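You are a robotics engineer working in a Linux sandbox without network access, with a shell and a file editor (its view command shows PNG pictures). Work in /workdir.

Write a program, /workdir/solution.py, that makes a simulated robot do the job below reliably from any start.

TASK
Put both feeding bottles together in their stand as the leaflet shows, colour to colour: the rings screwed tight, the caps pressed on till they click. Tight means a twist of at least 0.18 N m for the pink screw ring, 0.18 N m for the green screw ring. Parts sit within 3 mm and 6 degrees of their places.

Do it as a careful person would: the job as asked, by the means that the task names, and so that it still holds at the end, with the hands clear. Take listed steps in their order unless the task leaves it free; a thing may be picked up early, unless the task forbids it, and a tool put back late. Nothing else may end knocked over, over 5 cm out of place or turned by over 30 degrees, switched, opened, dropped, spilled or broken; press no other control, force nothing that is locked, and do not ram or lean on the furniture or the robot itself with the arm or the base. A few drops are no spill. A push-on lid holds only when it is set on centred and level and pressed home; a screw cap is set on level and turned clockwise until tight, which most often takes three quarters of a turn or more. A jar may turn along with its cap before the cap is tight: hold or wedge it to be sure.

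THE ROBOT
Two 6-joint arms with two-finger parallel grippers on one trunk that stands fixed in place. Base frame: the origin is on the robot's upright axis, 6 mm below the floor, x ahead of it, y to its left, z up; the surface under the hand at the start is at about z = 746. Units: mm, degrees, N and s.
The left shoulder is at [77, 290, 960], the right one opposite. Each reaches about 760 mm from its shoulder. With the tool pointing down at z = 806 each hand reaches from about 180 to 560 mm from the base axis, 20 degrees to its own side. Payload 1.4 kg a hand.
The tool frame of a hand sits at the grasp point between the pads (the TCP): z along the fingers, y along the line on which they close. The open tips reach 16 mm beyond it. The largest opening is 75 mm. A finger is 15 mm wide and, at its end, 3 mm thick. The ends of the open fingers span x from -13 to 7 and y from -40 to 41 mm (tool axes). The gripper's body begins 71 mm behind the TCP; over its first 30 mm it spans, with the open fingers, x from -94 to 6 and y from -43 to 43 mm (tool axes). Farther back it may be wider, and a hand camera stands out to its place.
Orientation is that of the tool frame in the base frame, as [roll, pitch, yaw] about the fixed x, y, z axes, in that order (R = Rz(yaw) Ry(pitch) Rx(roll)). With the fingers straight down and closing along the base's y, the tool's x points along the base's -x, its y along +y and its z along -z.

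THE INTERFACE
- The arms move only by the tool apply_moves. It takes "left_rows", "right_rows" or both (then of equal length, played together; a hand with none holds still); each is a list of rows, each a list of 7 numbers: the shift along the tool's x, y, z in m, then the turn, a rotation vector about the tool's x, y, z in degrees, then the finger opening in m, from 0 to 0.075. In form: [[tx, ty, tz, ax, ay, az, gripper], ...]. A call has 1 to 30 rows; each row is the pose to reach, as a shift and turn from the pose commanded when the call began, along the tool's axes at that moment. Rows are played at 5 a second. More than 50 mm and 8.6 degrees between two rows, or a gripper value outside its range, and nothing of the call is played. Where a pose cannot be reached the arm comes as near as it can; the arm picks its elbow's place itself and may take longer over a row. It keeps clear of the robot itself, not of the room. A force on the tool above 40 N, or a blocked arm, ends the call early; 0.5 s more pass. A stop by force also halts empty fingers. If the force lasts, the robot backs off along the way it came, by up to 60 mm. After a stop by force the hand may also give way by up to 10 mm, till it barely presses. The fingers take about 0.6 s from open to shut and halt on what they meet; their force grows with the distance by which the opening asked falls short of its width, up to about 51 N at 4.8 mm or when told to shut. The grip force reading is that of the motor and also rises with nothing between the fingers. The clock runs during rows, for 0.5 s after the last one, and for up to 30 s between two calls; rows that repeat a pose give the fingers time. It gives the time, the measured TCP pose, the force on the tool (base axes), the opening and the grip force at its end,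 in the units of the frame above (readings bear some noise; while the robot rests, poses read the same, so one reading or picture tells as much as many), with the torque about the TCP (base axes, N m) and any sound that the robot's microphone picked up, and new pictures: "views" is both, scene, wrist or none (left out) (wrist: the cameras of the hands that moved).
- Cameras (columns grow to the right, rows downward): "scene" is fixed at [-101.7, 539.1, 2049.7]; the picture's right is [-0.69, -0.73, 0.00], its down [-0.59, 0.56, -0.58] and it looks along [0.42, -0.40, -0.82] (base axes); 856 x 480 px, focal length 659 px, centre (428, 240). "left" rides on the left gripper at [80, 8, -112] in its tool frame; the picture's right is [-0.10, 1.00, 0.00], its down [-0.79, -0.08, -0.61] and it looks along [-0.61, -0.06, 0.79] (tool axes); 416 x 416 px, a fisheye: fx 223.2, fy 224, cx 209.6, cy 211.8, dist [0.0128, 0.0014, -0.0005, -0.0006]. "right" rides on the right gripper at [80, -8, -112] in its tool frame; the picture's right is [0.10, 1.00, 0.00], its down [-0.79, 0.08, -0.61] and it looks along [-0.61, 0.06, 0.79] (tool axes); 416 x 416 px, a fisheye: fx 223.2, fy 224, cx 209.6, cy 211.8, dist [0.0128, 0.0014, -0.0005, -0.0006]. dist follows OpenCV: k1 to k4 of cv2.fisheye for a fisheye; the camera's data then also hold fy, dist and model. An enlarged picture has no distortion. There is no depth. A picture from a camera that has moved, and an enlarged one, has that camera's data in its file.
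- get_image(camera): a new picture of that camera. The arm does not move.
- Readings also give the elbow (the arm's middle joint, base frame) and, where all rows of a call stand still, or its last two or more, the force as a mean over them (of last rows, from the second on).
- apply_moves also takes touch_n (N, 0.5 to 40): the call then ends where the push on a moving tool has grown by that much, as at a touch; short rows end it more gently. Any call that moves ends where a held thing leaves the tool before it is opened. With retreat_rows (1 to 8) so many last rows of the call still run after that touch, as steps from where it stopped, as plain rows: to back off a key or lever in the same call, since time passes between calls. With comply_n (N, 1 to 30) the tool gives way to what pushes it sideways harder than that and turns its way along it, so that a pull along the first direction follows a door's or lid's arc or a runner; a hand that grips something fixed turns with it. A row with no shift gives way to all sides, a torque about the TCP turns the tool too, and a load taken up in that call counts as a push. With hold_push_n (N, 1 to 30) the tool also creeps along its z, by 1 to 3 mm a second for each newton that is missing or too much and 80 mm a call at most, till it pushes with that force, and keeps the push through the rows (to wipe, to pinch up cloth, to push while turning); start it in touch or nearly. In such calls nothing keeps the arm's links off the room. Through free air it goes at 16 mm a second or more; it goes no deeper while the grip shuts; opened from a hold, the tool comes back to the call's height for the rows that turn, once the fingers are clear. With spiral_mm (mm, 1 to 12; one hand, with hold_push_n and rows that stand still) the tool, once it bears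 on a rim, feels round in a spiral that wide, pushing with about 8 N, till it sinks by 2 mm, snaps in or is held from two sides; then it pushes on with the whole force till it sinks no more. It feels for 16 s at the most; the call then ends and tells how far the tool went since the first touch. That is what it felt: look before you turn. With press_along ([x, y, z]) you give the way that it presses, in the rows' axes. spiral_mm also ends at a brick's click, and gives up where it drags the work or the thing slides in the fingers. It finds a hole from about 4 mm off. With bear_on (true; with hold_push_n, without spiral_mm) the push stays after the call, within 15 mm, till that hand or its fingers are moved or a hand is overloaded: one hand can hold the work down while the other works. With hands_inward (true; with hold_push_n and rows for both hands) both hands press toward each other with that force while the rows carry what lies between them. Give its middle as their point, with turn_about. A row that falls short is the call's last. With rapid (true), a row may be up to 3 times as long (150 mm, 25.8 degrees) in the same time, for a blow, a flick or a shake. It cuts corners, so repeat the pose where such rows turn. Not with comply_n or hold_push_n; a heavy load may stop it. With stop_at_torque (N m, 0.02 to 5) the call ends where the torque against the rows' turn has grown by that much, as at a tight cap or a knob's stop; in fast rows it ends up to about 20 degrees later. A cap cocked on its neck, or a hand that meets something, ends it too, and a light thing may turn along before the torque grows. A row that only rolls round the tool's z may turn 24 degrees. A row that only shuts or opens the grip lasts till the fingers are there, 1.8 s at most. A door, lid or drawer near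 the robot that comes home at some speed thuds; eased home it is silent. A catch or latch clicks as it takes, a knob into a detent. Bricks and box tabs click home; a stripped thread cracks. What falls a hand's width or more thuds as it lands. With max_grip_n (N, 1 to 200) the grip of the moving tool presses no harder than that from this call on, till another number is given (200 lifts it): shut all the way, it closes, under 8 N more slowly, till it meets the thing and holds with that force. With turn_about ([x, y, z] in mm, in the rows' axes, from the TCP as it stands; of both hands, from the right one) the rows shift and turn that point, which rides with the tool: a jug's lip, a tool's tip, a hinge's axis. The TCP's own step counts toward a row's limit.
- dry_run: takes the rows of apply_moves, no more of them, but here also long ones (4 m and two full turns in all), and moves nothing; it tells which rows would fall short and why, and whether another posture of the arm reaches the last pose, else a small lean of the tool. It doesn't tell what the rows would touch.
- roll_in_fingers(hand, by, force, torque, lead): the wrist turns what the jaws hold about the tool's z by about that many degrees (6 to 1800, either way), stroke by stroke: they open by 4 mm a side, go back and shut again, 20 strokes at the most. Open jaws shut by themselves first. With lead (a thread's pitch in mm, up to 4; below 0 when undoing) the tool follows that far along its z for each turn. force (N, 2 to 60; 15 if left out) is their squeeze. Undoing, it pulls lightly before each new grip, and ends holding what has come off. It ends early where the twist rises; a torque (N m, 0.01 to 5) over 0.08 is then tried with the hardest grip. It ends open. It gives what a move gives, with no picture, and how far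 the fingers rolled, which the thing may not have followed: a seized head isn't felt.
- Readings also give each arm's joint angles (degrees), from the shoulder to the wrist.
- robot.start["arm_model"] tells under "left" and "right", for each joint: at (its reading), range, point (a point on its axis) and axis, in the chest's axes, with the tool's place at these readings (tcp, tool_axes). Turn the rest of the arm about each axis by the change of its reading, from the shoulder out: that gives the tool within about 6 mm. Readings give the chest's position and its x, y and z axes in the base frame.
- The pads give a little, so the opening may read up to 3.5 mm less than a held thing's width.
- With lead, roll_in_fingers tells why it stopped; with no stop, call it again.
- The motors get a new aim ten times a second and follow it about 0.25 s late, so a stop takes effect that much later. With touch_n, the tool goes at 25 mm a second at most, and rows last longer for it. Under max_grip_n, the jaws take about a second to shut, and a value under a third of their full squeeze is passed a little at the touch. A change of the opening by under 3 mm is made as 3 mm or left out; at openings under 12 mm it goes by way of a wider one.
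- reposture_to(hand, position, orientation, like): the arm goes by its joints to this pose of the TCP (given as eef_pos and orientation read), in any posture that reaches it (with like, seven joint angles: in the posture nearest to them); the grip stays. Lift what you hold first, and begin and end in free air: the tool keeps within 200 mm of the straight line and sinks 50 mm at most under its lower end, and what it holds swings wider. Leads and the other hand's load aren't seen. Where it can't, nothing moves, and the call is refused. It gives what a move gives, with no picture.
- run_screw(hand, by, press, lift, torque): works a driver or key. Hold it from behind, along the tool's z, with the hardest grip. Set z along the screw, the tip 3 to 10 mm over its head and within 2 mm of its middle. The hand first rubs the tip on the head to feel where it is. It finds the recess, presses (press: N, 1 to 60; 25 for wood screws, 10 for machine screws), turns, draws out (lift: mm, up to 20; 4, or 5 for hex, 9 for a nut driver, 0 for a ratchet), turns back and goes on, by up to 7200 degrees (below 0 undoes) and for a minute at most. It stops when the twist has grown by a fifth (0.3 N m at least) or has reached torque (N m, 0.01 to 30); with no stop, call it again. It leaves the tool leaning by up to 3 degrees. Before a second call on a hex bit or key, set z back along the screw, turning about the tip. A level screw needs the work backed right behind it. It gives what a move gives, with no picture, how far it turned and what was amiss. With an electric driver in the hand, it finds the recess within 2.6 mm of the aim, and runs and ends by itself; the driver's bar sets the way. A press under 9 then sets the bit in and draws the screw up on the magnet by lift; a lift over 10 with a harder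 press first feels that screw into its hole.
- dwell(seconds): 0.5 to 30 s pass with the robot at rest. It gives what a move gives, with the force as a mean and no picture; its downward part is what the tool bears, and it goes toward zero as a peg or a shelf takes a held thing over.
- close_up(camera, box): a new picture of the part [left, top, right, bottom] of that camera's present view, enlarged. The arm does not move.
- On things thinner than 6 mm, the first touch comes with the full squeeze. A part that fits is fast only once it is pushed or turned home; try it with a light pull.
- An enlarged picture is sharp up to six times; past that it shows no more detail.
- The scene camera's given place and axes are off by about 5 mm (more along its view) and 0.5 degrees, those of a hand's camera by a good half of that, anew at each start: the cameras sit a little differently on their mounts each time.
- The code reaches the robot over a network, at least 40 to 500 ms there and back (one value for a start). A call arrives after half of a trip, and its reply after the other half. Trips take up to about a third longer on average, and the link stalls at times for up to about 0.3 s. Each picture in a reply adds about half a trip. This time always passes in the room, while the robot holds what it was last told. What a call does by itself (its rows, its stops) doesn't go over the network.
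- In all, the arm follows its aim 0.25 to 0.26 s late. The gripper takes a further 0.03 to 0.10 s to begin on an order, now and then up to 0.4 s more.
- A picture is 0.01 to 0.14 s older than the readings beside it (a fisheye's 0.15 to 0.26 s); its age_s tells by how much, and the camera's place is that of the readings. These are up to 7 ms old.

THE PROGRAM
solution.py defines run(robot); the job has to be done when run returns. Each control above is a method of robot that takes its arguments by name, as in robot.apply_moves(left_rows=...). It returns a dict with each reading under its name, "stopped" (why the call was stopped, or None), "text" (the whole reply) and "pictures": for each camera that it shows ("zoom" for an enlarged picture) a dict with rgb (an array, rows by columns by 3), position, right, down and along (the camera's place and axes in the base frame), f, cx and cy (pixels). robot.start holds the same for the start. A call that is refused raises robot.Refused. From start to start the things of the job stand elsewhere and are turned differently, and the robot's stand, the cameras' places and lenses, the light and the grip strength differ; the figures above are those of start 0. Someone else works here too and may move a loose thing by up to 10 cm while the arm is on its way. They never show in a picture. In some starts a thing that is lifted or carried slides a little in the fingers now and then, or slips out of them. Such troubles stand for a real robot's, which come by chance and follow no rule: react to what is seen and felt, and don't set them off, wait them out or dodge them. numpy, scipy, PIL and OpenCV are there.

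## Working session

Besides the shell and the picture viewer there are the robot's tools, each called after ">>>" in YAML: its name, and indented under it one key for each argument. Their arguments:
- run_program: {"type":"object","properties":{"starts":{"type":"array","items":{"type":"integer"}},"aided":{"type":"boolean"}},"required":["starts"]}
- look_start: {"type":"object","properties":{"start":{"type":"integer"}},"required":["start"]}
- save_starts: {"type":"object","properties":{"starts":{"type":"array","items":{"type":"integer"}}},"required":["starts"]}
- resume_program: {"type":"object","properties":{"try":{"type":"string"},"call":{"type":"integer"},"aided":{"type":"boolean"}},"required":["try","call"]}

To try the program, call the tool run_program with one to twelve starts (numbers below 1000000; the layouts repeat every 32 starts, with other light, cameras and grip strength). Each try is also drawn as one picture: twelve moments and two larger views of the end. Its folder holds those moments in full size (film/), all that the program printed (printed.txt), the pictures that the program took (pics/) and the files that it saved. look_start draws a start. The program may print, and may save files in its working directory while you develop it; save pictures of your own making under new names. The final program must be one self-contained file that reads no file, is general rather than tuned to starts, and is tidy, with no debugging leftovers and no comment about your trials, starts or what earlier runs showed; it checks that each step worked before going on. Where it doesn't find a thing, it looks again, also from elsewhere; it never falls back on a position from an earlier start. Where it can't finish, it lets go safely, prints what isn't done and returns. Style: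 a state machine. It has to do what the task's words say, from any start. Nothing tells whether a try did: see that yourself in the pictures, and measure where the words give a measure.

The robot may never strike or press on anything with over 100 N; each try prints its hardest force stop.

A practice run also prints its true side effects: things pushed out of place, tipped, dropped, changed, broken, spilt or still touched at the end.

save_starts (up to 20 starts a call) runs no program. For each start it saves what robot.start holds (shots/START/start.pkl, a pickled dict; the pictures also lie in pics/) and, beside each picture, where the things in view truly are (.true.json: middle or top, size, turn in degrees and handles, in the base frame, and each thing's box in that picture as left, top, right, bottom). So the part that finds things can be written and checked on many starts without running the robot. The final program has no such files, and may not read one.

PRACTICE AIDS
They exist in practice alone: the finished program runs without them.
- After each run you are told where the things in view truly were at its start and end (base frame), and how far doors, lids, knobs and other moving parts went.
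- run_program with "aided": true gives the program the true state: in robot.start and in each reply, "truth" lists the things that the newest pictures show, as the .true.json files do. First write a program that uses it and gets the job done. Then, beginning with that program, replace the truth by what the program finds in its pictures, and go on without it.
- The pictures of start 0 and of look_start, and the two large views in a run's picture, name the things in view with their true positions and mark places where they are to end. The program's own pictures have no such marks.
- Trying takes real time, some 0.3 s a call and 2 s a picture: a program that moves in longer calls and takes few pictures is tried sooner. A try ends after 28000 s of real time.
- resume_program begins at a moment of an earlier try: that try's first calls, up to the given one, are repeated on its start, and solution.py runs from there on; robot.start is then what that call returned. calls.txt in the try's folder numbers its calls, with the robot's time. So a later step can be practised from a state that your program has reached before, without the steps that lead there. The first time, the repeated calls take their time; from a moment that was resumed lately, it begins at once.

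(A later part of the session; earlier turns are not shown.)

```bash
cd /workdir && cat src/40*.py src/50*.py src/55*.py
```

```text
# ---------------------------------------------------------------- the build of an arm

SIDES = {"left": 1, "right": -1}
JOINT_AXES = np.array([Z, Y, Y, Y, X, Z])
JOINT_PLACES = shift(np.array([(0, 0, 0), (20, 0, 0), (0, 0, 264), (245, 0, 60), (0, 0, -74), (0, 0, 0)]))
TOOL = spin(Y, 180) @ shift((44, 0, 166.3))
LOWEST = np.array([-140, -84, -71, -172, -85, -116])
HIGHEST = np.array([140, 115, 82, -4, 85, 116])
LINK_MASSES = ((1, 1.4, (0, 0, 132)), (2, 1.0, (122, 0, 30)), (3, 0.45, (0, 0, 0)), (4, 0.4, (0, 0, 0)), (5, 0.8, (-9, 0, -56)))
WIDE_OPEN = 75.0
PAD = np.array([-1.0, 0, 7])
SHELF = box((-90, 170), (-440, 440), (790, 858))

# Balls (x, y, z, radius) that fill a finger from its inner face, the rest of the hand, and links of the arm.
FINGER_BALLS = np.array([(x, r, z, r + slack) for x, z, r, slack in (
    (-4, 14, 2, 0), (5, 10.5, 2, 0), (-10, 8, 2, 0), (-2, 5, 2.5, 0), (4.5, 2, 2.5, 0), (-16, -1, 3, 0), (-6, -3, 3, 0),
    (3.5, -8, 3.5, 0), (-24, -10, 3.5, 0), (-11, -12, 4, 0), (2, -19, 5, 1), (-34, -22, 6, 1), (-17, -23, 6, 1),
    (0, -32, 8, 1), (-48, -34, 9, 1), (-24, -36, 9, 1), (-4, -50, 12, 2), (-28, -52, 12, 2), (-50, -52, 12, 2),
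    (-68, -49, 12, 2), (-85, -54, 12, 2))])
CAMERA_BALLS = np.vstack([[0, 0, 0, 15], np.c_[apply(spin(Y, -37.6), box(*[(-11, 11)] * 3).corners), np.full(8, 5)]]) + [85, 8, -119, 0]
HAND_BALLS = np.vstack([
    [(x, y, -81, 24) for x in (-12, -44, -76) for y in (-26, 0, 26)],
    [(x, y, z, 11) for x in (1, -86) for y in (-39, 39) for z in (-68, -93)],
    [(-44, 0, z, 35) for z in (-115, -145, -175)],
    [(x, 4, -116, 10) for x in (0, 20, 40, 60)],
    CAMERA_BALLS])
LINK_BALLS = {1: np.array([(0, 0, z, 52) for z in (0, 66, 132, 198, 264)]),
              2: np.array([(x, 0, 60, 46) for x in (0, 50, 100, 150, 200, 245)]),
              3: np.array([(30, 0, -35, 40), (46, 0, -88, 38)])}


def link_frames(angles):
    """The frames after each joint, from the shoulder, for one set of joint angles or many."""
    turns = (place @ spin(axis, angle) for place, axis, angle in zip(JOINT_PLACES, JOINT_AXES, np.moveaxis(angles, -1, 0)))
    return list(itertools.accumulate(turns, np.matmul))


def tool_frame(angles):
    return link_frames(angles)[-1] @ TOOL


def joint_angles(tools):
    """The joint angles for tool poses. Beyond its reach, the elbow comes out straight and so past its limit."""
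    wrist = tools @ inverse(TOOL)
    bearing = heading(wrist[..., :3, 3])
    wrist = spin(Z, -bearing) @ wrist
    pitch = np.arctan2(wrist[..., 0, 2], wrist[..., 2, 2])
    out, up = wrist[..., 0, 3] - 20 + 74 * np.sin(pitch), wrist[..., 2, 3] + 74 * np.cos(pitch)
    upper, fore = 264, np.hypot(245, 60)
    bend = np.arccos(np.clip((out ** 2 + up ** 2 - upper ** 2 - fore ** 2) / (2 * upper * fore), -1, 1))
    shoulder = np.arctan2(out, up) - np.arctan2(fore * np.sin(bend), upper + fore * np.cos(bend))
    elbow = bend - np.arctan2(245, 60)
    lean, roll = np.arcsin(np.clip(-wrist[..., 1, 2], -1, 1)), np.arctan2(wrist[..., 1, 0], wrist[..., 1, 1])
    return np.degrees(np.stack([np.radians(bearing), shoulder, elbow, pitch - shoulder - elbow, lean, roll], axis=-1))


def jacobian(angles):
    """The step of the tool for one degree of each joint."""
    frames = np.array(link_frames(angles))
    axes = np.einsum("jab,jb->ja", frames[:, :3, :3], JOINT_AXES)
    return np.c_[np.radians(np.cross(axes, (frames[-1] @ TOOL)[:3, 3] - frames[:, :3, 3])), axes].T


def joint_torques(angles, wrench):
    """The joint torques (N m) with which the tool exerts a force and a torque."""
    return jacobian(angles).T @ np.r_[np.degrees(wrench[:3]) / 1000, wrench[3:]]


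def weight_torques(angles):
    """The torque of the arm's own weight on each joint (N m)."""
    frames = np.array(link_frames(angles))
    axes = np.einsum("jab,jb->ja", frames[:, :3, :3], JOINT_AXES)
    return sum((np.arange(6) <= link) * np.cross(axes, apply(frames[link], place) - frames[:, :3, 3])[:, 2] * -0.00981 * mass
               for link, mass, place in LINK_MASSES)


def hand_balls(side, opening):
    finger = FINGER_BALLS + [0, opening / 2, 0, 0]
    return np.vstack([finger, finger * [1, -1, 1, 1], HAND_BALLS * [1, side, 1, 1]])


class ArmModel:
    """Where an arm and its camera truly are. Its errors are learnt from the pictures."""
    OFFSETS, SAG, PLAY, MOUNT, BASE = (slice(6 * i, 6 * i + 6) for i in range(5))
    BACKLASH = np.array([0.15, 0.08, 0.01, 0.05, 0.11, 0.08])
    PLAY_SIZE = np.array([0.06, 0.07, 0.07, 0.14, 0.14, 0.12])
    # In this posture the readings give the tool's true position, whatever the joints' errors are.
    ZEROED = np.array([-3.3, 29.5, -22.1, -7.4, 0, -1.7])

    def __init__(self, name):
        self.name, self.side = name, SIDES[name]
        self.shoulder = shift((60, 300 * self.side, 960))
        self.zeroed = self.ZEROED * [self.side, 1, 1, 1, 1, self.side]
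        self.zeroed_torques = weight_torques(self.zeroed)
        self.errors = np.r_[0, 0, -0.6, 1.5, 0, 0, 0, 0.05, 0.12, 0.55, 1.0, 0, np.zeros(12),
                            -0.6, 0.5 * self.side, 0.2, 0.2 * self.side, 0.15 * self.side - 0.65, 0]
        self.readings, self.torques, self.ways = self.zeroed, self.zeroed_torques, np.zeros(6)
        self.opening = WIDE_OPEN
        self.load, self.hold = None, np.eye(4)
        self.nudge(0)

    def first_doubt(self):
        doubt = doubt_of((0.5, 0.6, 0.8, 3.5, 1.8, 2.5), (0, 0.03, 0.1, 0.25, 0.45, 0), self.PLAY_SIZE,
                         (2.2, 2.2, 2.2, 0.25, 0.25, 0.25), (0.8, 0.8, 1.0, 0.15, 0.15, 0))
        view = np.array([-0.61, 0, 0.79, 0, 0, 0])
        doubt[self.MOUNT, self.MOUNT] += 25 * np.outer(view, view)
        return doubt

    def _true(self, errors):
        """The true frame of the shoulder, and the true joint angles, with these errors."""
        base = nudged(self.shoulder, errors[self.BASE] * [0, 0, 0, 1, 1, 1])
        zeroed = self.zeroed + errors[self.OFFSETS] + errors[self.SAG] * self.zeroed_torques
        base[:3, 3] += errors[self.BASE][:3] + (self.shoulder @ tool_frame(self.zeroed) - base @ tool_frame(zeroed))[:3, 3]
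        return base, (self.readings + errors[self.OFFSETS] + errors[self.SAG] * self.torques + errors[self.PLAY]
                      - self.BACKLASH * self.ways)

    def nudge(self, step):
        self.errors = self.errors + step
        self.base, self.angles = self._true(self.errors)
        self.tool = self.base @ tool_frame(self.angles)
        if self.load:
            self.load.move(self.tool @ self.hold)

    def camera(self, mount, change=0):
        """The true pose of a camera that is said to sit at mount on the tool."""
        base, angles = self._true(self.errors + change)
        return base @ tool_frame(angles) @ nudged(mount, (self.errors + change)[self.MOUNT])

    def camera_slopes(self, mount):
        """The step of the camera for each of the errors."""
        camera = self.camera(mount)
        return np.array([step_between(camera, self.camera(mount, change)) for change in 0.01 * np.eye(len(self.errors))]).T / 0.01

    def angles_for(self, tools):
        return joint_angles(inverse(self.base) @ tools)

    def readings_for(self, angles):
        readings = angles - self.errors[self.OFFSETS] - self.errors[self.PLAY] + self.BACKLASH * self.ways
        return readings - self.errors[self.SAG] * weight_torques(readings)

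    def leeway(self, angles):
        """How far each joint is from its limits, both truly and as it is read."""
        offsets = self.errors[self.OFFSETS]
        return np.minimum(angles - np.maximum(offsets, 0) - LOWEST, HIGHEST - angles + np.minimum(offsets, 0))

    def balls(self, angles, opening):
        """Centres and radii of balls that fill the arm."""
        frames = link_frames(angles)
        groups = [(frames[-1] @ TOOL, hand_balls(self.side, opening))] + [(frames[i], balls) for i, balls in LINK_BALLS.items()]
        return (np.concatenate([apply(self.base @ frame, balls[:, :3]) for frame, balls in groups], axis=-2),
                np.concatenate([balls[:, 3] for _, balls in groups]))

    @staticmethod
    def own_gap(centres, radii):
        """The room between the camera and the long links of its arm, given the arm's balls."""
        count = len(hand_balls(1, 0))
        camera, links = count - len(CAMERA_BALLS), slice(count, -len(LINK_BALLS[3]))
        return (norm(centres[:, links] - centres[:, [camera]], axis=2) - radii[links]).min(axis=1) - 35


# ---------------------------------------------------------------- moving an arm

class Trouble(Exception):
    """A step did not work as planned."""


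class Arm(ArmModel):
    """Moves a soft arm with friction: each joint is commanded ahead of where it is to be."""
    FRICTION = np.array([0.4, 1.7, 1.1, 1.3, 0.95, 0.8])
    STIFFNESS = np.radians([80, 80, 80, 10, 10, 10])
    SWEEP = np.array([7.0, 7.0, 6.0, 4.5, 4.0, 3.5])
    ERROR_WEIGHTS = np.array([1, 1, 0.6, 0.6, 0.6, 0.3])

    def __init__(self, name, body):
        super().__init__(name)
        self.body = body
        self.breakaway = np.array([[0.45, 2.1, 1.4, 1.3, 1.0, 0.9], [0.45, 1.6, 1.0, 1.4, 1.1, 0.9]])
        self.read(body.robot.start)
        self.command, self.gap, self.in_step = self.readings, WIDE_OPEN, True
        self.width, self.way_out = 0.0, None

    def read(self, reply):
        joints = reply[f"{self.name}_joint angles"]
        readings = np.array([-self.side * joints[0], joints[1], joints[3] - 90, joints[4] - 90,
                             self.side * (joints[5] - 90), self.side * joints[6]])
        rotation = Rotation.from_euler("xyz", reply[f"{self.name}_orientation"], degrees=True).as_matrix()
        miss = step_between(self.shoulder @ tool_frame(readings), pose(rotation, reply[f"{self.name}_eef_pos"]))
        slopes = jacobian(readings)
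        readings = readings + np.linalg.solve(slopes.T @ slopes + 2 * np.eye(6), slopes.T @ miss)
        self.ways = np.clip(self.ways + (readings - self.readings) / 0.12, -1, 1)
        self.readings, self.torques, self.reply = readings, weight_torques(readings), reply
        self.opening = reply[f"{self.name}_grip_width"]
        self.wrench = np.r_[reply[f"{self.name}_wrist_force"], reply[f"{self.name}_torque"]]
        self.nudge(0)

    def play(self, commands, rest=1, **options):
        """Plays joint commands as rows, in as many calls as it takes."""
        steps = []
        for start, end in itertools.pairwise([self.command, *np.clip(commands, LOWEST, HIGHEST)]):
            step = step_between(tool_frame(start), tool_frame(end))
            steps.extend(np.linspace(start, end, int(max(norm(step[:3]) / 45, norm(step[3:]) / 8)) + 2)[1:])
        steps += steps[-1:] * rest
        while steps:
            moves = inverse(tool_frame(self.command)) @ tool_frame(np.array(steps[:30]))
            rows = [np.r_[move[:3, 3] / 1000, turn_of(move), self.gap / 1000].tolist() for move in moves]
            rows = list(itertools.takewhile(lambda row: norm(row[3:6]) < 165, rows))
            reply = self.body.call("apply_moves", **{f"{self.name}_rows": rows}, **options)
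            self.command, steps = steps[len(rows) - 1], steps[len(rows):]
            if reply["stopped"] or "out of reach" in reply["text"]:
                self.command, self.in_step = self.readings, bool(reply["stopped"])
                raise Trouble(reply["stopped"] or f"the {self.name} arm fell short")

    def get_in_step(self):
        """Makes the commanded pose known again after rows that fell short."""
        if not self.in_step:
            try:
                self.body.call("reposture_to", hand=self.name, position=self.reply[f"{self.name}_eef_pos"],
                               orientation=self.reply[f"{self.name}_orientation"], like=self.reply[f"{self.name}_joint angles"])
            except Trouble:
                return
            self.command, self.in_step = self.readings, True

    def follow(self, path, push=0.0, **options):
        """Goes through true joint angles, one set a row, while the tool pushes down with that force."""
        readings = [self.readings] + [self.readings_for(angles) for angles in path]
        lead, commands = np.clip(self.command - self.readings, -self.FRICTION, self.FRICTION) * 0.3, []
        for start, end in itertools.pairwise(readings):
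            share = np.minimum(abs(end - start) / 0.1, 1)
            lead = (1 - share) * lead + share * 0.85 * self.FRICTION * np.sign(end - start)
            commands.append(end + lead + joint_torques(end + self.errors[self.OFFSETS], np.r_[-push * Z, 0, 0, 0]) / self.STIFFNESS)
        self.play(commands, **options)

    def travel(self, waypoints, pace=30):
        """Goes by way of sets of true joint angles, gently at both ends."""
        points = np.array([self.angles, *waypoints])
        lengths = np.r_[0, np.cumsum(norm(np.diff(points, axis=0) * self.SWEEP, axis=1))]
        count = int(lengths[-1] / pace) + 3
        gone = np.cumsum(np.minimum(np.minimum(np.arange(count), np.arange(count)[::-1]) + 0.7, 3))
        self.follow(np.array([np.interp(gone / gone[-1] * lengths[-1], lengths, joint) for joint in points.T]).T, rest=2)

    def line(self, target, pace=12, push=0.0):
        """Takes the tool straight to a pose, by about pace mm a row."""
        step = step_between(self.tool, target)
        count = int(max(norm(step[:3]) / pace, norm(step[3:]) / 4)) + 2
        self.follow(self.angles_for(np.array([nudged(self.tool, step * share) for share in np.linspace(0, 1, count)[1:]])), push, rest=2)

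    def settle(self, target, tolerance=1.0, point=np.zeros(3), tries=10):
        """Jogs the joints that help most till the tool, judged at a point in its frame, is at the target."""
        goal, joints = self.angles_for(target), np.arange(6)
        for _ in range(tries):
            slopes = self.ERROR_WEIGHTS[:, None] * (lever(self.tool[:3, :3] @ point) @ jacobian(self.angles))
            error, effects = slopes @ (goal - self.angles), (slopes ** 2).sum(axis=0)
            if norm(error) < tolerance:
                return
            jogs = []
            for chosen in list(itertools.product((0, 1), repeat=6))[1:]:
                used = slopes * chosen
                jog = np.linalg.solve(used.T @ used + np.diag(0.02 * effects), used.T @ error)
                jogs.append((norm(used @ jog - error) ** 2 + effects * chosen @ (0.02 * jog ** 2 + (0.05 * self.FRICTION) ** 2), jog))
            jog = min(jogs, key=lambda option: option[0])[1]
            ways, rising, before = np.sign(jog), np.int32(jog > 0), self.readings
            calm = before + np.where(ways, jog + 0.3 * ways * self.FRICTION, np.clip(self.command - before, -0.5 * self.FRICTION, 0.5 * self.FRICTION))
            peak = np.where(ways, before + jog + ways * self.breakaway[rising, joints], calm)
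            self.play([calm, peak, peak, calm], rest=0)
            learnt = self.breakaway[rising, joints] + 0.7 * ways * (jog - self.readings + before)
            self.breakaway[rising, joints] = np.clip(learnt, 0.5 * self.FRICTION, 2 * self.FRICTION)
            tolerance *= 1.06

    def relax(self):
        """Stops pushing on whatever the tool touches."""
        for _ in range(3):
            if np.any(abs(self.command - self.readings) > 0.7 * self.FRICTION):
                self.play(np.linspace(self.command, self.readings, 3)[1:], rest=0)

    def shut(self, force):
        self.gap = 0.0
        self.play([self.command], max_grip_n=force)
        self.width = self.opening

    def holds(self):
        """Whether the fingers are still about as far apart as when they shut on something."""
        return self.gap == 0 and self.opening > max(0.5 * self.width, 3)

    def take(self, thing):
        """Makes a thing the load; the pads have centred it and brought its axis into their plane."""
        hold = inverse(self.tool) @ thing.pose
        axis = unit(hold[:3, 2] * [1, 0, 1])
        origin = apply(about(PAD, swing(hold[:3, 2], axis)), hold[:3, 3])
        self.load, self.hold = thing, pose(np.c_[np.cross(Y, axis), Y, axis], origin * [1, 0, 1])
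        thing.become(HELD)
        self.nudge(0)

    def open(self, gap):
        self.relax()
        self.gap, self.load = gap, None
        self.play([self.command], rest=0)

    def back_out(self):
        """Goes back the way it came to something."""
        way_out, self.way_out = self.way_out, None
        if way_out is not None:
            self.line(way_out)


class Body:
    """The robot with its two arms."""

    def __init__(self, robot):
        self.robot = robot
        self.arms = [Arm(name, self) for name in SIDES]
        self.sounds = []

    def call(self, control, **arguments):
        try:
            reply = getattr(self.robot, control)(**arguments)
        except self.robot.Refused as refusal:
            raise Trouble(f"{control} was refused: {refusal}") from refusal
        if "left_eef_pos" in reply:
            for arm in self.arms:
                arm.read(reply)
        self.sounds += [line for line in reply["text"].splitlines() if line.startswith("heard")]
        return reply


# ---------------------------------------------------------------- how the parts are handled

@dataclass
class Part:
    """How a kind of part is held and put on its support, which is the stand or a bottle (mm and N)."""
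    colour: str      # None where it has the colour of its bottle
    seat: float      # height of its underside over that of its support once it is in place
    holds: tuple     # heights on its axis where the pads may take it, the best first
    opening: float   # of the fingers, before and after they hold it
    squeeze: float   # grip force
    hover: float     # height over its seat at which it is clear of its support
    entry: float     # height over its seat at which it has to be lined up well
    release: float   # height over its seat to which it is lowered
    bears: bool      # whether it then bears on its support, or has still to sink into place
    leeway: tuple    # how far aside, how high and how tilted it may be seen and still count as seated
    squashes: tuple = (1,)


# In the order of the leaflet.
PARTS = {
    "bottle": Part(None, seat=8, holds=(86, 45), opening=75, squeeze=30,
                   hover=52, entry=34, release=0, bears=True, leeway=(12, 8, 7)),
    "tube": Part("blue", seat=28, holds=(101, 66), opening=64, squeeze=20,
                 hover=116, entry=24, release=8, bears=False, leeway=(4, 3.5, 8)),
    "teat": Part("amber", seat=132, holds=(13,), opening=58, squeeze=6,
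                 hover=34, entry=12, release=4, bears=False, leeway=(3.5, 2.5, 6), squashes=(0.7, 0.78, 0.86, 0.94)),
    "ring": Part(None, seat=113.3, holds=(12.5, 16), opening=75, squeeze=30,
                 hover=74, entry=27, release=5.5, bears=True, leeway=(4, 9, 7)),
    "cap": Part(None, seat=130, holds=(19,), opening=75, squeeze=14,
                hover=58, entry=13, release=3, bears=True, leeway=(3.5, 5, 6), squashes=(0.93, 0.97, 1)),
}
```

```bash
cd /workdir && cat src/60*.py src/70*.py
```

```text
# ---------------------------------------------------------------- what is known of the table

LOST, LOOSE, HELD, SEATED = "lost", "loose", "held", "seated"


@dataclass(eq=False)
class Thing:
    """Something on the table. A part that is seated on a bottle is a rider, and the bottle is its carrier."""
    kind: str
    colour: str
    pose: np.ndarray = None
    state: str = LOST
    carrier: "Thing" = None
    riders: list = field(default_factory=list)
    proud: float = 0.0    # how far it stands over its seat
    turned: float = 0.0   # how far it has been screwed
    fast: bool = False    # screwed tight or clicked on

    def __str__(self):
        return f"{self.colour} {self.kind}"

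    @property
    def shape(self):
        return SHAPES[self.kind]

    @property
    def part(self):
        return PARTS[self.kind]

    @property
    def middle(self):
        return apply(self.pose, self.shape.middle)

    @property
    def family(self):
        return [self, *self.riders]

    @property
    def slopes(self):
        """How it moves with the errors that the belief keeps."""
        owner = self.carrier or self
        return {owner: lever(self.pose[:3, 3] - owner.pose[:3, 3])}

    def seat_on(self, support):
        hole = StandShape.HOLES[self.colour] if support.kind == "stand" else 0
        return support.pose @ shift(hole + self.part.seat * Z)

    def sits_on(self, support):
        off = inverse(self.seat_on(support)) @ self.pose
        aside, above, tilt = self.part.leeway
        return norm(apply(off, self.part.holds[0] * Z)[:2]) < aside and -5 < off[2, 3] < above and angle_between(off[:3, 2], Z) < tilt

    def move(self, frame):
        self.pose = frame
        for rider in self.riders:
            rider.pose = rider.seat_on(self) @ shift(rider.proud * Z)

    def nudge(self, step):
        if self.state == LOOSE:
            self.move(nudged(self.pose, step))

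    def mount(self, bottle):
        self.proud = (inverse(self.seat_on(bottle)) @ self.pose)[2, 3]
        self.state, self.carrier = SEATED, bottle
        bottle.riders.append(self)
        bottle.move(bottle.pose)

    def become(self, state):
        if self.carrier:
            self.carrier.riders.remove(self)
        self.state, self.carrier = state, None


@dataclass(eq=False)
class Table:
    height: float = 742.0

    def nudge(self, step):
        self.height += step[0]


class Belief:
    """A Kalman filter over the errors of members that can be nudged: arms, table and things."""

    def __init__(self, doubts):
        ends = np.cumsum([len(doubt) for doubt in doubts.values()])
        self.slots = {member: slice(end - len(doubt), end) for (member, doubt), end in zip(doubts.items(), ends)}
        self.doubt = np.zeros((ends[-1], ends[-1]))
        for member, doubt in doubts.items():
            self.loosen(member, doubt)

    def _spread_out(self, slopes):
        matrix = np.zeros((6, len(self.doubt)))
        for member, part in slopes.items():
            matrix[:, self.slots[member]] = part
        return matrix

    def doubt_about(self, slopes):
        """The covariance of a step that depends on the members' errors with these slopes."""
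        matrix = self._spread_out(slopes)
        return matrix @ self.doubt @ matrix.T

    def loosen(self, member, doubt, kept=1.0):
        """Keeps that share of a member's errors and adds new ones."""
        slot, kept = self.slots[member], np.broadcast_to(kept, len(doubt))
        self.doubt[slot] *= kept[:, None]
        self.doubt[:, slot] *= kept
        self.doubt[slot, slot] += doubt

    def restart(self, thing, slopes, doubt):
        """From now on a thing's error is that of other members, with some of its own."""
        change = np.eye(len(self.doubt))
        change[self.slots[thing]] = self._spread_out(slopes)
        self.doubt = change @ self.doubt @ change.T
        self.loosen(thing, doubt)

    def correct(self, slopes, miss, weight):
        """Takes in a measured step; one that surprises counts for less."""
        matrix, expected = self._spread_out(slopes), self.doubt_about(slopes)
        surprise = miss @ np.linalg.solve(np.eye(6) + weight @ expected, weight) @ miss
        weight = weight * min(1, 10 / max(surprise, 1)) ** 2
        gain = self.doubt @ matrix.T @ np.linalg.solve(np.eye(6) + weight @ expected, weight)
        self.doubt -= gain @ matrix @ self.doubt
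        self.doubt = (self.doubt + self.doubt.T) / 2
        for member, slot in self.slots.items():
            member.nudge(gain[slot] @ miss)
        return surprise


class World:
    """The arms, the table and the things on it."""
    RISE = np.eye(6)[:, 2:3]
    AMPLE = 45.0
    # Fingertips have to go near the table, so their room over it counts so many times.
    FINGERTIP_LICENCE = 5

    def __init__(self, arms):
        self.arms, self.table = arms, Table()
        self.leaflet, self.stand, self.block = Thing("leaflet", "grey"), Thing("stand", "wood"), Thing("block", "grey")
        self.parts = [Thing(kind, part.colour or colour) for kind, part in PARTS.items() for colour in StandShape.HOLES]
        self.things = [self.leaflet, self.stand, self.block, *self.parts]
        self.bottles, self.foreseen = self.parts[:2], []
        self.belief = Belief({**{arm: arm.first_doubt() for arm in arms}, self.table: doubt_of(9),
                              **{thing: np.eye(6) for thing in self.things}})

    def other(self, arm):
        return next(other for other in self.arms if other is not arm)

    def places_for(self, thing):
        """The supports that are ready for a thing."""
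        if thing.kind == "bottle":
            return [self.stand] if self.stand.state == LOOSE else []
        return [bottle for bottle in self.bottles if self.stands(bottle) and list(PARTS)[len(bottle.family):][:1] == [thing.kind]
                and thing.colour in (bottle.colour, thing.part.colour)]

    def stands(self, bottle):
        """Whether a bottle is in its hole."""
        return bottle.state == self.stand.state == LOOSE and bottle.sits_on(self.stand)

    def note_seated(self):
        for thing in self.parts[len(self.bottles):]:
            for bottle in self.places_for(thing):
                if thing.state == LOOSE and thing.sits_on(bottle):
                    thing.mount(bottle)

    def open_steps(self):
        """The kinds of part, with their bottles, that are not done yet, in the order of the leaflet."""
        def done(kind, bottle):
            if kind == "bottle":
                return self.stands(bottle)
            return any(rider.kind == kind and (rider.fast or kind not in ("ring", "cap")) for rider in bottle.riders)

        return [(kind, bottle) for kind in PARTS for bottle in self.bottles if not done(kind, bottle)]

    def lay(self, thing, frame, tilt, spread=60):
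        """Notes that a thing rests on the table at that tilt, about at a pose."""
        bearing = heading(frame[:3, 2 if tilt % 180 else 0])
        thing.become(LOOSE)
        thing.move(shift(np.r_[apply(frame, thing.shape.middle)[:2], self.table.height]) @ resting(thing.shape, tilt, bearing))
        thing.turned, thing.fast = 0.0, False
        slack = 0.6 if tilt % 180 or thing is self.leaflet else 0.1
        turning = 20 if tilt % 180 or thing not in self.parts else 0.1
        self.belief.restart(thing, {self.table: self.RISE}, doubt_of(spread, spread, 0.2 + slack, slack, slack, min(turning, spread)))

    def put(self, thing, frame, doubt):
        """Notes that a thing is about at a pose."""
        thing.become(LOOSE)
        thing.move(frame)
        self.belief.restart(thing, {self.table: self.RISE}, doubt)

    def stir(self, thing):
        """Notes that a thing may have slid or rolled a little."""
        upright = thing in self.parts and thing.pose[2, 2] > 0.9
        self.belief.loosen(thing, doubt_of(2.5, 2.5, 0, 0, 0, 0 if upright else 2))

    def solids(self, ignored=()):
        """Shapes and poses of all that is in the way; a lost thing counts where it was last seen."""
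        return [(SHELF, np.eye(4))] + [(t.shape, t.pose) for t in self.things + self.foreseen if t.pose is not None and t not in ignored]

    def gaps(self, arm, angles, opening, ignored=(), laden=False):
        """The room between an arm and each obstacle (columns), for many sets of joint angles (rows)."""
        centres, radii = arm.balls(angles, opening)
        heights = (centres[..., 2] - radii - self.table.height) * np.where(radii < 4, self.FINGERTIP_LICENCE, 1)
        gaps = [heights.min(axis=1), arm.own_gap(centres, radii)]
        if laden:
            skin = np.vstack([apply(inverse(arm.tool) @ thing.pose, thing.shape.skin) for thing in arm.load.family])
            skin, ignored = apply(arm.base @ tool_frame(angles), skin), [*ignored, *arm.load.family]
            centres, radii = np.concatenate([centres, skin], axis=1), np.r_[radii, np.ones(skin.shape[1])]
            gaps.append(skin[..., 2].min(axis=1) - self.table.height)

        def gap_to(corners, distance):
            reach = radii[:, None] + self.AMPLE
            rows, columns = np.nonzero(((centres + reach > corners.min(axis=0)) & (centres - reach < corners.max(axis=0))).all(axis=2))
            gap = np.full(len(centres), self.AMPLE)
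            if len(rows):
                np.minimum.at(gap, rows, distance(centres[rows, columns]) - radii[columns])
            return gap

        for shape, frame in self.solids(ignored):
            gaps.append(gap_to(apply(frame, shape.corners), lambda points: shape.distance(apply(inverse(frame), points))))
        other = self.other(arm)
        if other not in ignored:
            others, sizes = other.balls(other.angles, other.opening)
            gaps.append(gap_to(np.vstack([others - 60, others + 60]), lambda points: (cdist(points, others) - sizes).min(axis=1) - 5))
        return np.stack(gaps, axis=1)

    def hidden(self, eye, points, ignored=()):
        """Which points the arms or other things hide from the point eye."""
        ways, lengths = unit(eye - points), norm(eye - points, axis=1)
        hidden = np.zeros(len(points), bool)
        for arm in self.arms:
            centres, radii = arm.balls(arm.angles, arm.opening)
            along = ways @ centres.T - (ways * points).sum(axis=1)[:, None]
            passed = cdist(points, centres, "sqeuclidean") - along ** 2 < (radii + 2) ** 2
            hidden |= (passed & (along > -2) & (along < lengths[:, None] - 25)).any(axis=1)
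        steps = np.r_[1.5:40:1.5, 40:700:8]
        for shape, frame in self.solids([*ignored, *(thing for thing in self.things if thing.state == LOST)]):
            near = norm(np.cross(apply(frame, shape.middle) - points, ways), axis=1) < shape.size + 3
            gone = np.minimum(steps, lengths[near, None])
            gaps = shape.distance(apply(inverse(frame), points[near, None] + gone[..., None] * ways[near, None]))
            hidden[near] |= (gaps < np.minimum(0.12 * gone, 3)).any(axis=1)
        return hidden


# ---------------------------------------------------------------- looking

class View(Picture):
    """A picture from a hand's camera, placed by what is known of its arm."""

    def __init__(self, shot, arm, table_tint):
        axes = Rotation.from_matrix(np.c_[shot["right"], shot["down"], shot["along"]]).as_matrix()
        self.arm, self.mount = arm, inverse(arm.shoulder @ tool_frame(arm.readings)) @ pose(axes, shot["position"])
        super().__init__(shot, arm.camera(self.mount), table_tint)

    @property
    def eye(self):
        return self.place[:3, 3]

    @cached_property
    def _slopes(self):
        return self.arm.camera_slopes(self.mount)

    def slopes_at(self, point):
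        """How something seen at a point moves with the arm's errors."""
        return lever(point - self.eye) @ self._slopes

    def refresh(self):
        self.place = self.arm.camera(self.mount)


class Eyes:
    """Takes pictures, and keeps the world's things and the arms' errors in line with them."""
    NEAR = 330

    def __init__(self, body, world):
        self.body, self.world = body, world
        self.lenses = {arm: View(body.robot.start["pictures"][arm.name], arm, None) for arm in body.arms}
        self.postures = {arm: arm.readings for arm in body.arms}

    def _view(self, arm, shot):
        kept, fresh = np.ones(len(arm.errors)), np.zeros(len(arm.errors))
        kept[arm.PLAY] = np.exp(-norm(arm.readings - self.postures[arm]) / 30)
        fresh[arm.PLAY] = arm.PLAY_SIZE * np.sqrt(1 - kept[arm.PLAY] ** 2)
        self.world.belief.loosen(arm, doubt_of(fresh), kept)
        arm.nudge((kept - 1) * arm.errors)
        self.postures[arm] = arm.readings
        return View(shot, arm, self.lenses[arm].table_tint)

    def wide(self, arm):
        view = self._view(arm, self.body.call("get_image", camera=arm.name)["pictures"][arm.name])
        if view.table_tint is None:
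            spots = np.array(list(itertools.product(range(380, 580, 15), range(-350, 351, 20), [self.world.table.height])))
            pixels = view.project(spots[~self.world.hidden(view.eye, spots)])
            view.table_tint = self.lenses[arm].table_tint = commonest_tint(view.rgb, pixels[view.shows(pixels)])
        return view

    def close(self, arm, points, margin=15):
        """An enlarged picture of some points, with a margin round them."""
        lens = self.lenses[arm]
        lens.refresh()
        size = lens.rgb.shape[0]
        pixels = np.clip(lens.project(points), 0, size)
        half = int(np.clip(np.ptp(pixels, axis=0).max() / 2 + margin * lens.scale(points.mean(axis=0)), size / 12, size / 3))
        middle = np.clip((pixels.min(axis=0) + pixels.max(axis=0)) / 2, half, size - half).astype(int)
        reply = self.body.call("close_up", camera=arm.name, box=np.r_[middle - half, middle + half].tolist())
        return self._view(arm, reply["pictures"]["zoom"])

    def look_at(self, arm, thing, support=None):
        """An enlarged picture of a thing and of what is near it of its support."""
        points = apply(thing.pose, thing.shape.corners)
        if support:
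            more = apply(support.pose, support.shape.corners)
            points = np.vstack([points, more[norm(more - thing.pose[:3, 3], axis=1) < 90]])
        return self.close(arm, points)

    def fit(self, view, thing, guess, doubt, shape=None):
        return fit_shape(view, shape or thing.shape, thing.colour, guess, doubt,
                         lambda points: self.world.hidden(view.eye, points, [thing]))

    def measure(self, view, thing, slack=1):
        """Fits a thing near where it is believed to be."""
        doubt = self.world.belief.doubt_about({**thing.slopes, view.arm: -view.slopes_at(thing.pose[:3, 3])})
        carry = lever(thing.pose[:3, 3] - thing.middle)
        return self.fit(view, thing, thing.pose, doubt + slack ** 2 * carry @ carry.T)

    def learn(self, view, thing, fit):
        """Corrects the thing and the arm by a fit, allowing for the flaws of the shapes."""
        middle, origin = apply(fit.pose, thing.shape.middle), fit.pose[:3, 3]
        depth = np.r_[0.007 * (middle - view.eye), 0, 0, 0]
        flaws = (doubt_of(0.25, 0.25, 0.25, 1, 1, 1) + np.outer(depth, depth)) * (60 if thing.colour == "grey" else 9 if thing.carrier else 1)
        flaws[:3, :3] += np.eye(3) * (0.3 / view.scale(middle)) ** 2
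        flaws = lever(origin - middle) @ flaws @ lever(origin - middle).T
        self.world.belief.correct({**thing.slopes, view.arm: -view.slopes_at(origin)}, step_between(thing.pose, fit.pose),
                                  np.linalg.solve(np.eye(6) + fit.weight @ flaws, fit.weight))
        view.refresh()

    def confirm(self, view, thing):
        """Learns from a thing if the picture shows it where it is believed to be. False where it is missing there."""
        fit = self.measure(view, thing)
        if fit.good and (fit.seen > 0.4 or view.fisheye is None):
            self.learn(view, thing, fit)
        return fit.good or fit.seen < 0.4

    def review(self, arm):
        """Checks the things in view against a new picture, and looks in it for those that are lost."""
        view = self.wide(arm)
        loose = sorted((t for t in self.world.things if t.state == LOOSE), key=lambda t: norm(t.middle - view.eye))
        missing = [t for t in loose if not self.confirm(view, t) and t is not self.world.leaflet and norm(t.middle - view.eye) < self.NEAR]
        for thing in missing:
            self.world.stir(thing)
            if not self.confirm(self.look_at(arm, thing), thing):
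                thing.become(LOST)
        view.refresh()
        self.search(view)
        return view

    def find_at(self, view, thing, frame):
        """Looks for a part about at a pose, however it is propped up there. Tells whether it is found."""
        carry = lever(frame[:3, 3] - apply(frame, thing.part.holds[0] * Z))
        fits = [self.fit(view, thing, frame, carry @ doubt_of(*[spread] * 3, *[1.5 * spread] * 3) @ carry.T) for spread in (2, 6)]
        fit = max(fits, key=lambda one: one.merit + 0.05 * (one is fits[0]))
        if fit.good:
            self.world.put(thing, fit.pose, carry @ doubt_of(8, 8, 8, 0.5, 0.5, 0.1) @ carry.T)
            self.learn(view, thing, fit)
        return fit.good

    def find_in_hand(self, view):
        """Measures how the load sits between the fingers. Tells whether it is found."""
        arm, thing = view.arm, view.arm.load
        pad = apply(arm.tool, PAD)
        for spread, swung in ((1, 0), (3, 0), (3, 25), (3, -25), (3, 50), (3, -50)):
            guess = about(pad, swung * arm.tool[:3, 1]) @ thing.pose
            carry = lever(guess[:3, 3] - pad) @ np.kron(np.eye(2), arm.tool[:3, :3])
            doubt = spread ** 2 * carry @ doubt_of(2, 1, 2, 1.5, 3, 1.5) @ carry.T
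            fit = max((self.fit(view, thing, guess, doubt, Squashed(thing.shape, share)) for share in thing.part.squashes),
                      key=lambda one: one.merit)
            if fit.good:
                arm.hold = inverse(arm.tool) @ fit.pose
                arm.nudge(0)
                return True
        return False

    def search(self, view):
        for colour in ("wood", "pink", "green", "blue", "amber", "grey"):
            for blob in self._blobs(view, colour):
                lost = {t.kind: t for t in self.world.things if t.state == LOST and t.colour == colour and t.kind != "leaflet"}
                self._identify(view, blob, lost.values())
        if self.world.leaflet.state == LOST:
            self._find_leaflet(view)
        for thing in self.world.parts:
            if thing.state == LOST and thing.pose is not None:
                self._find_again(view, thing)

    def _find_again(self, view, thing):
        """Looks for a lost part where it was, and where it belongs."""
        for frame in [thing.seat_on(support) for support in self.world.places_for(thing)] + [thing.pose]:
            if self.fit(view, thing, frame, doubt_of(4, 4, 4, 4, 4, 4)).support > 0.45:
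                found = self.find_at(self.close(view.arm, apply(frame, thing.shape.corners)), thing, frame)
                view.refresh()
                if found:
                    return

    def _blobs(self, view, colour):
        """Patches of a lost thing's colour that no known thing explains and that lie on the table, the largest first."""
        world = self.world
        if not any(thing.state == LOST and thing.colour == colour for thing in world.things):
            return
        share = view.colour("wood") + view.colour("amber") if colour in ("wood", "amber") else view.colour(colour)
        mask = np.uint8(share > 0.5)
        for thing in world.things:
            if thing.state != LOST and thing is not world.leaflet:
                mask[cv2.dilate(view.cover(apply(thing.pose, thing.shape.pieces)), np.ones((3, 3), np.uint8)) > 0] = 0
        _, labels, stats, centres = cv2.connectedComponentsWithStats(mask, connectivity=4)
        for label in 1 + np.argsort(-stats[1:, cv2.CC_STAT_AREA]):
            spot = view.on_level(centres[label], world.table.height + 30)
            area = stats[label, cv2.CC_STAT_AREA] / view.scale(spot) ** 2
            if 350 < area < 40000 and 100 < spot[0] < 950 and abs(spot[1]) < 800:
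                blob = np.uint8(labels == label)
                around = cv2.dilate(blob, np.ones((3, 3), np.uint8), iterations=int(15 * view.scale(spot)) + 2) > blob
                if view.colour("table")[around].mean() > 0.2:
                    yield cv2.drawContours(blob, cv2.findContours(blob, cv2.RETR_EXTERNAL, cv2.CHAIN_APPROX_SIMPLE)[0], -1, 1, -1)

    def _lay_over(self, view, blob, shape, tilt, bearing):
        """How well a resting shape can cover a blob, and its pose when it does."""
        def centre_of(mask):
            moments = cv2.moments(mask, True)
            return np.array([moments["m10"], moments["m01"]]) / max(moments["m00"], 1)

        frame = shift(self.world.table.height * Z) @ resting(shape, tilt, bearing)
        paint = apply(frame, shape.painted.mean(axis=(0, 1)))
        spot = view.on_level(centre_of(blob), paint[2])
        frame = shift(spot - paint) @ frame
        frame = shift(spot - view.on_level(centre_of(view.cover(apply(frame, shape.painted))), paint[2])) @ frame
        cover = view.cover(apply(frame, shape.painted))
        return cv2.countNonZero(cover & blob) / cv2.countNonZero(cover | blob), frame

    def _fit_new(self, view, thing, tilt, guess):
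        """Fits a thing of which only the direction from the camera is known, and that it rests on the table."""
        middle = apply(guess, thing.shape.middle)
        turning = 10 if tilt % 180 or thing not in self.world.parts else 1
        doubt = self.world.belief.doubt_about({self.world.table: World.RISE, view.arm: -view.slopes_at(middle)})
        weight = np.linalg.inv(doubt + doubt_of(200, 200, 2, 1.5, 1.5, turning))
        ray = unit(middle - view.eye)
        weight[:3, :3] += (np.eye(3) - np.outer(ray, ray)) / (2 + thing.shape.size / 10) ** 2
        carry = lever(guess[:3, 3] - middle)
        return self.fit(view, thing, guess, carry @ np.linalg.inv(weight) @ carry.T)

    def _identify(self, view, blob, things):
        """Finds out which of the things a blob is, if any, and how it rests."""
        guesses = []
        for thing in things:
            for tilt in thing.shape.rests:
                bearings = range(0, 360, 15) if tilt % 180 or thing not in self.world.parts else [0]
                laid = sorted((self._lay_over(view, blob, thing.shape, tilt, bearing) for bearing in bearings), key=lambda one: -one[0])
                guesses += [(overlap, thing, tilt, frame) for overlap, frame in laid[:4]]
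        least = max([0.55] + [guess[0] for guess in guesses]) - 0.22
        rough = [(self._fit_new(view, thing, tilt, frame), thing, tilt) for overlap, thing, tilt, frame in guesses if overlap > least]
        rough = sorted((one for one in rough if one[0].merit > 0.55 and one[0].seen > 0.55), key=lambda one: -one[0].merit)
        if rough:
            fit, thing, _ = rough[0]
            close = self.close(view.arm, apply(fit.pose, thing.shape.corners), 25)
            fit, thing, tilt = max(((self._fit_new(close, thing, tilt, fit.pose), thing, tilt) for fit, thing, tilt in rough),
                                   key=lambda one: one[0].merit + 0.04 * (one[2] == 0))
            if fit.support > 0.72 and fit.seen > 0.55:
                self.world.lay(thing, fit.pose, tilt)
                self.learn(close, thing, fit)
                view.refresh()

    def _find_leaflet(self, view):
        """Finds the leaflet by its lower edges; it faces the robot from behind the parts."""
        leaflet = self.world.leaflet
        edges = leaflet.shape.outline(view.eye, leaflet.colour, 20)
        x, y, bearing = np.mgrid[480:800:8, -450:451:12, -21:22:3].reshape(3, -1)
        frames = shift(np.c_[x, y, np.full(len(x), self.world.table.height)]) @ spin(Z, bearing)
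        inside, outside = (np.array_split(view.project(apply(frames, edges.points + way * edges.outward)), 4) for way in (-14, 14))
        scores = [(sample(view.colour("grey"), a) * sample(view.colour("table"), b) * view.shows(a)).sum(axis=1) for a, b in zip(inside, outside)]
        fit = self.fit(view, leaflet, frames[np.argmax(np.concatenate(scores))], doubt_of(8, 8, 2, 1, 1, 2))
        if fit.support > 0.7 and fit.seen > 0.55 and fit.weight[1, 1] > 0.5:
            self.world.lay(leaflet, fit.pose, 0)
            self.learn(view, leaflet, fit)
```

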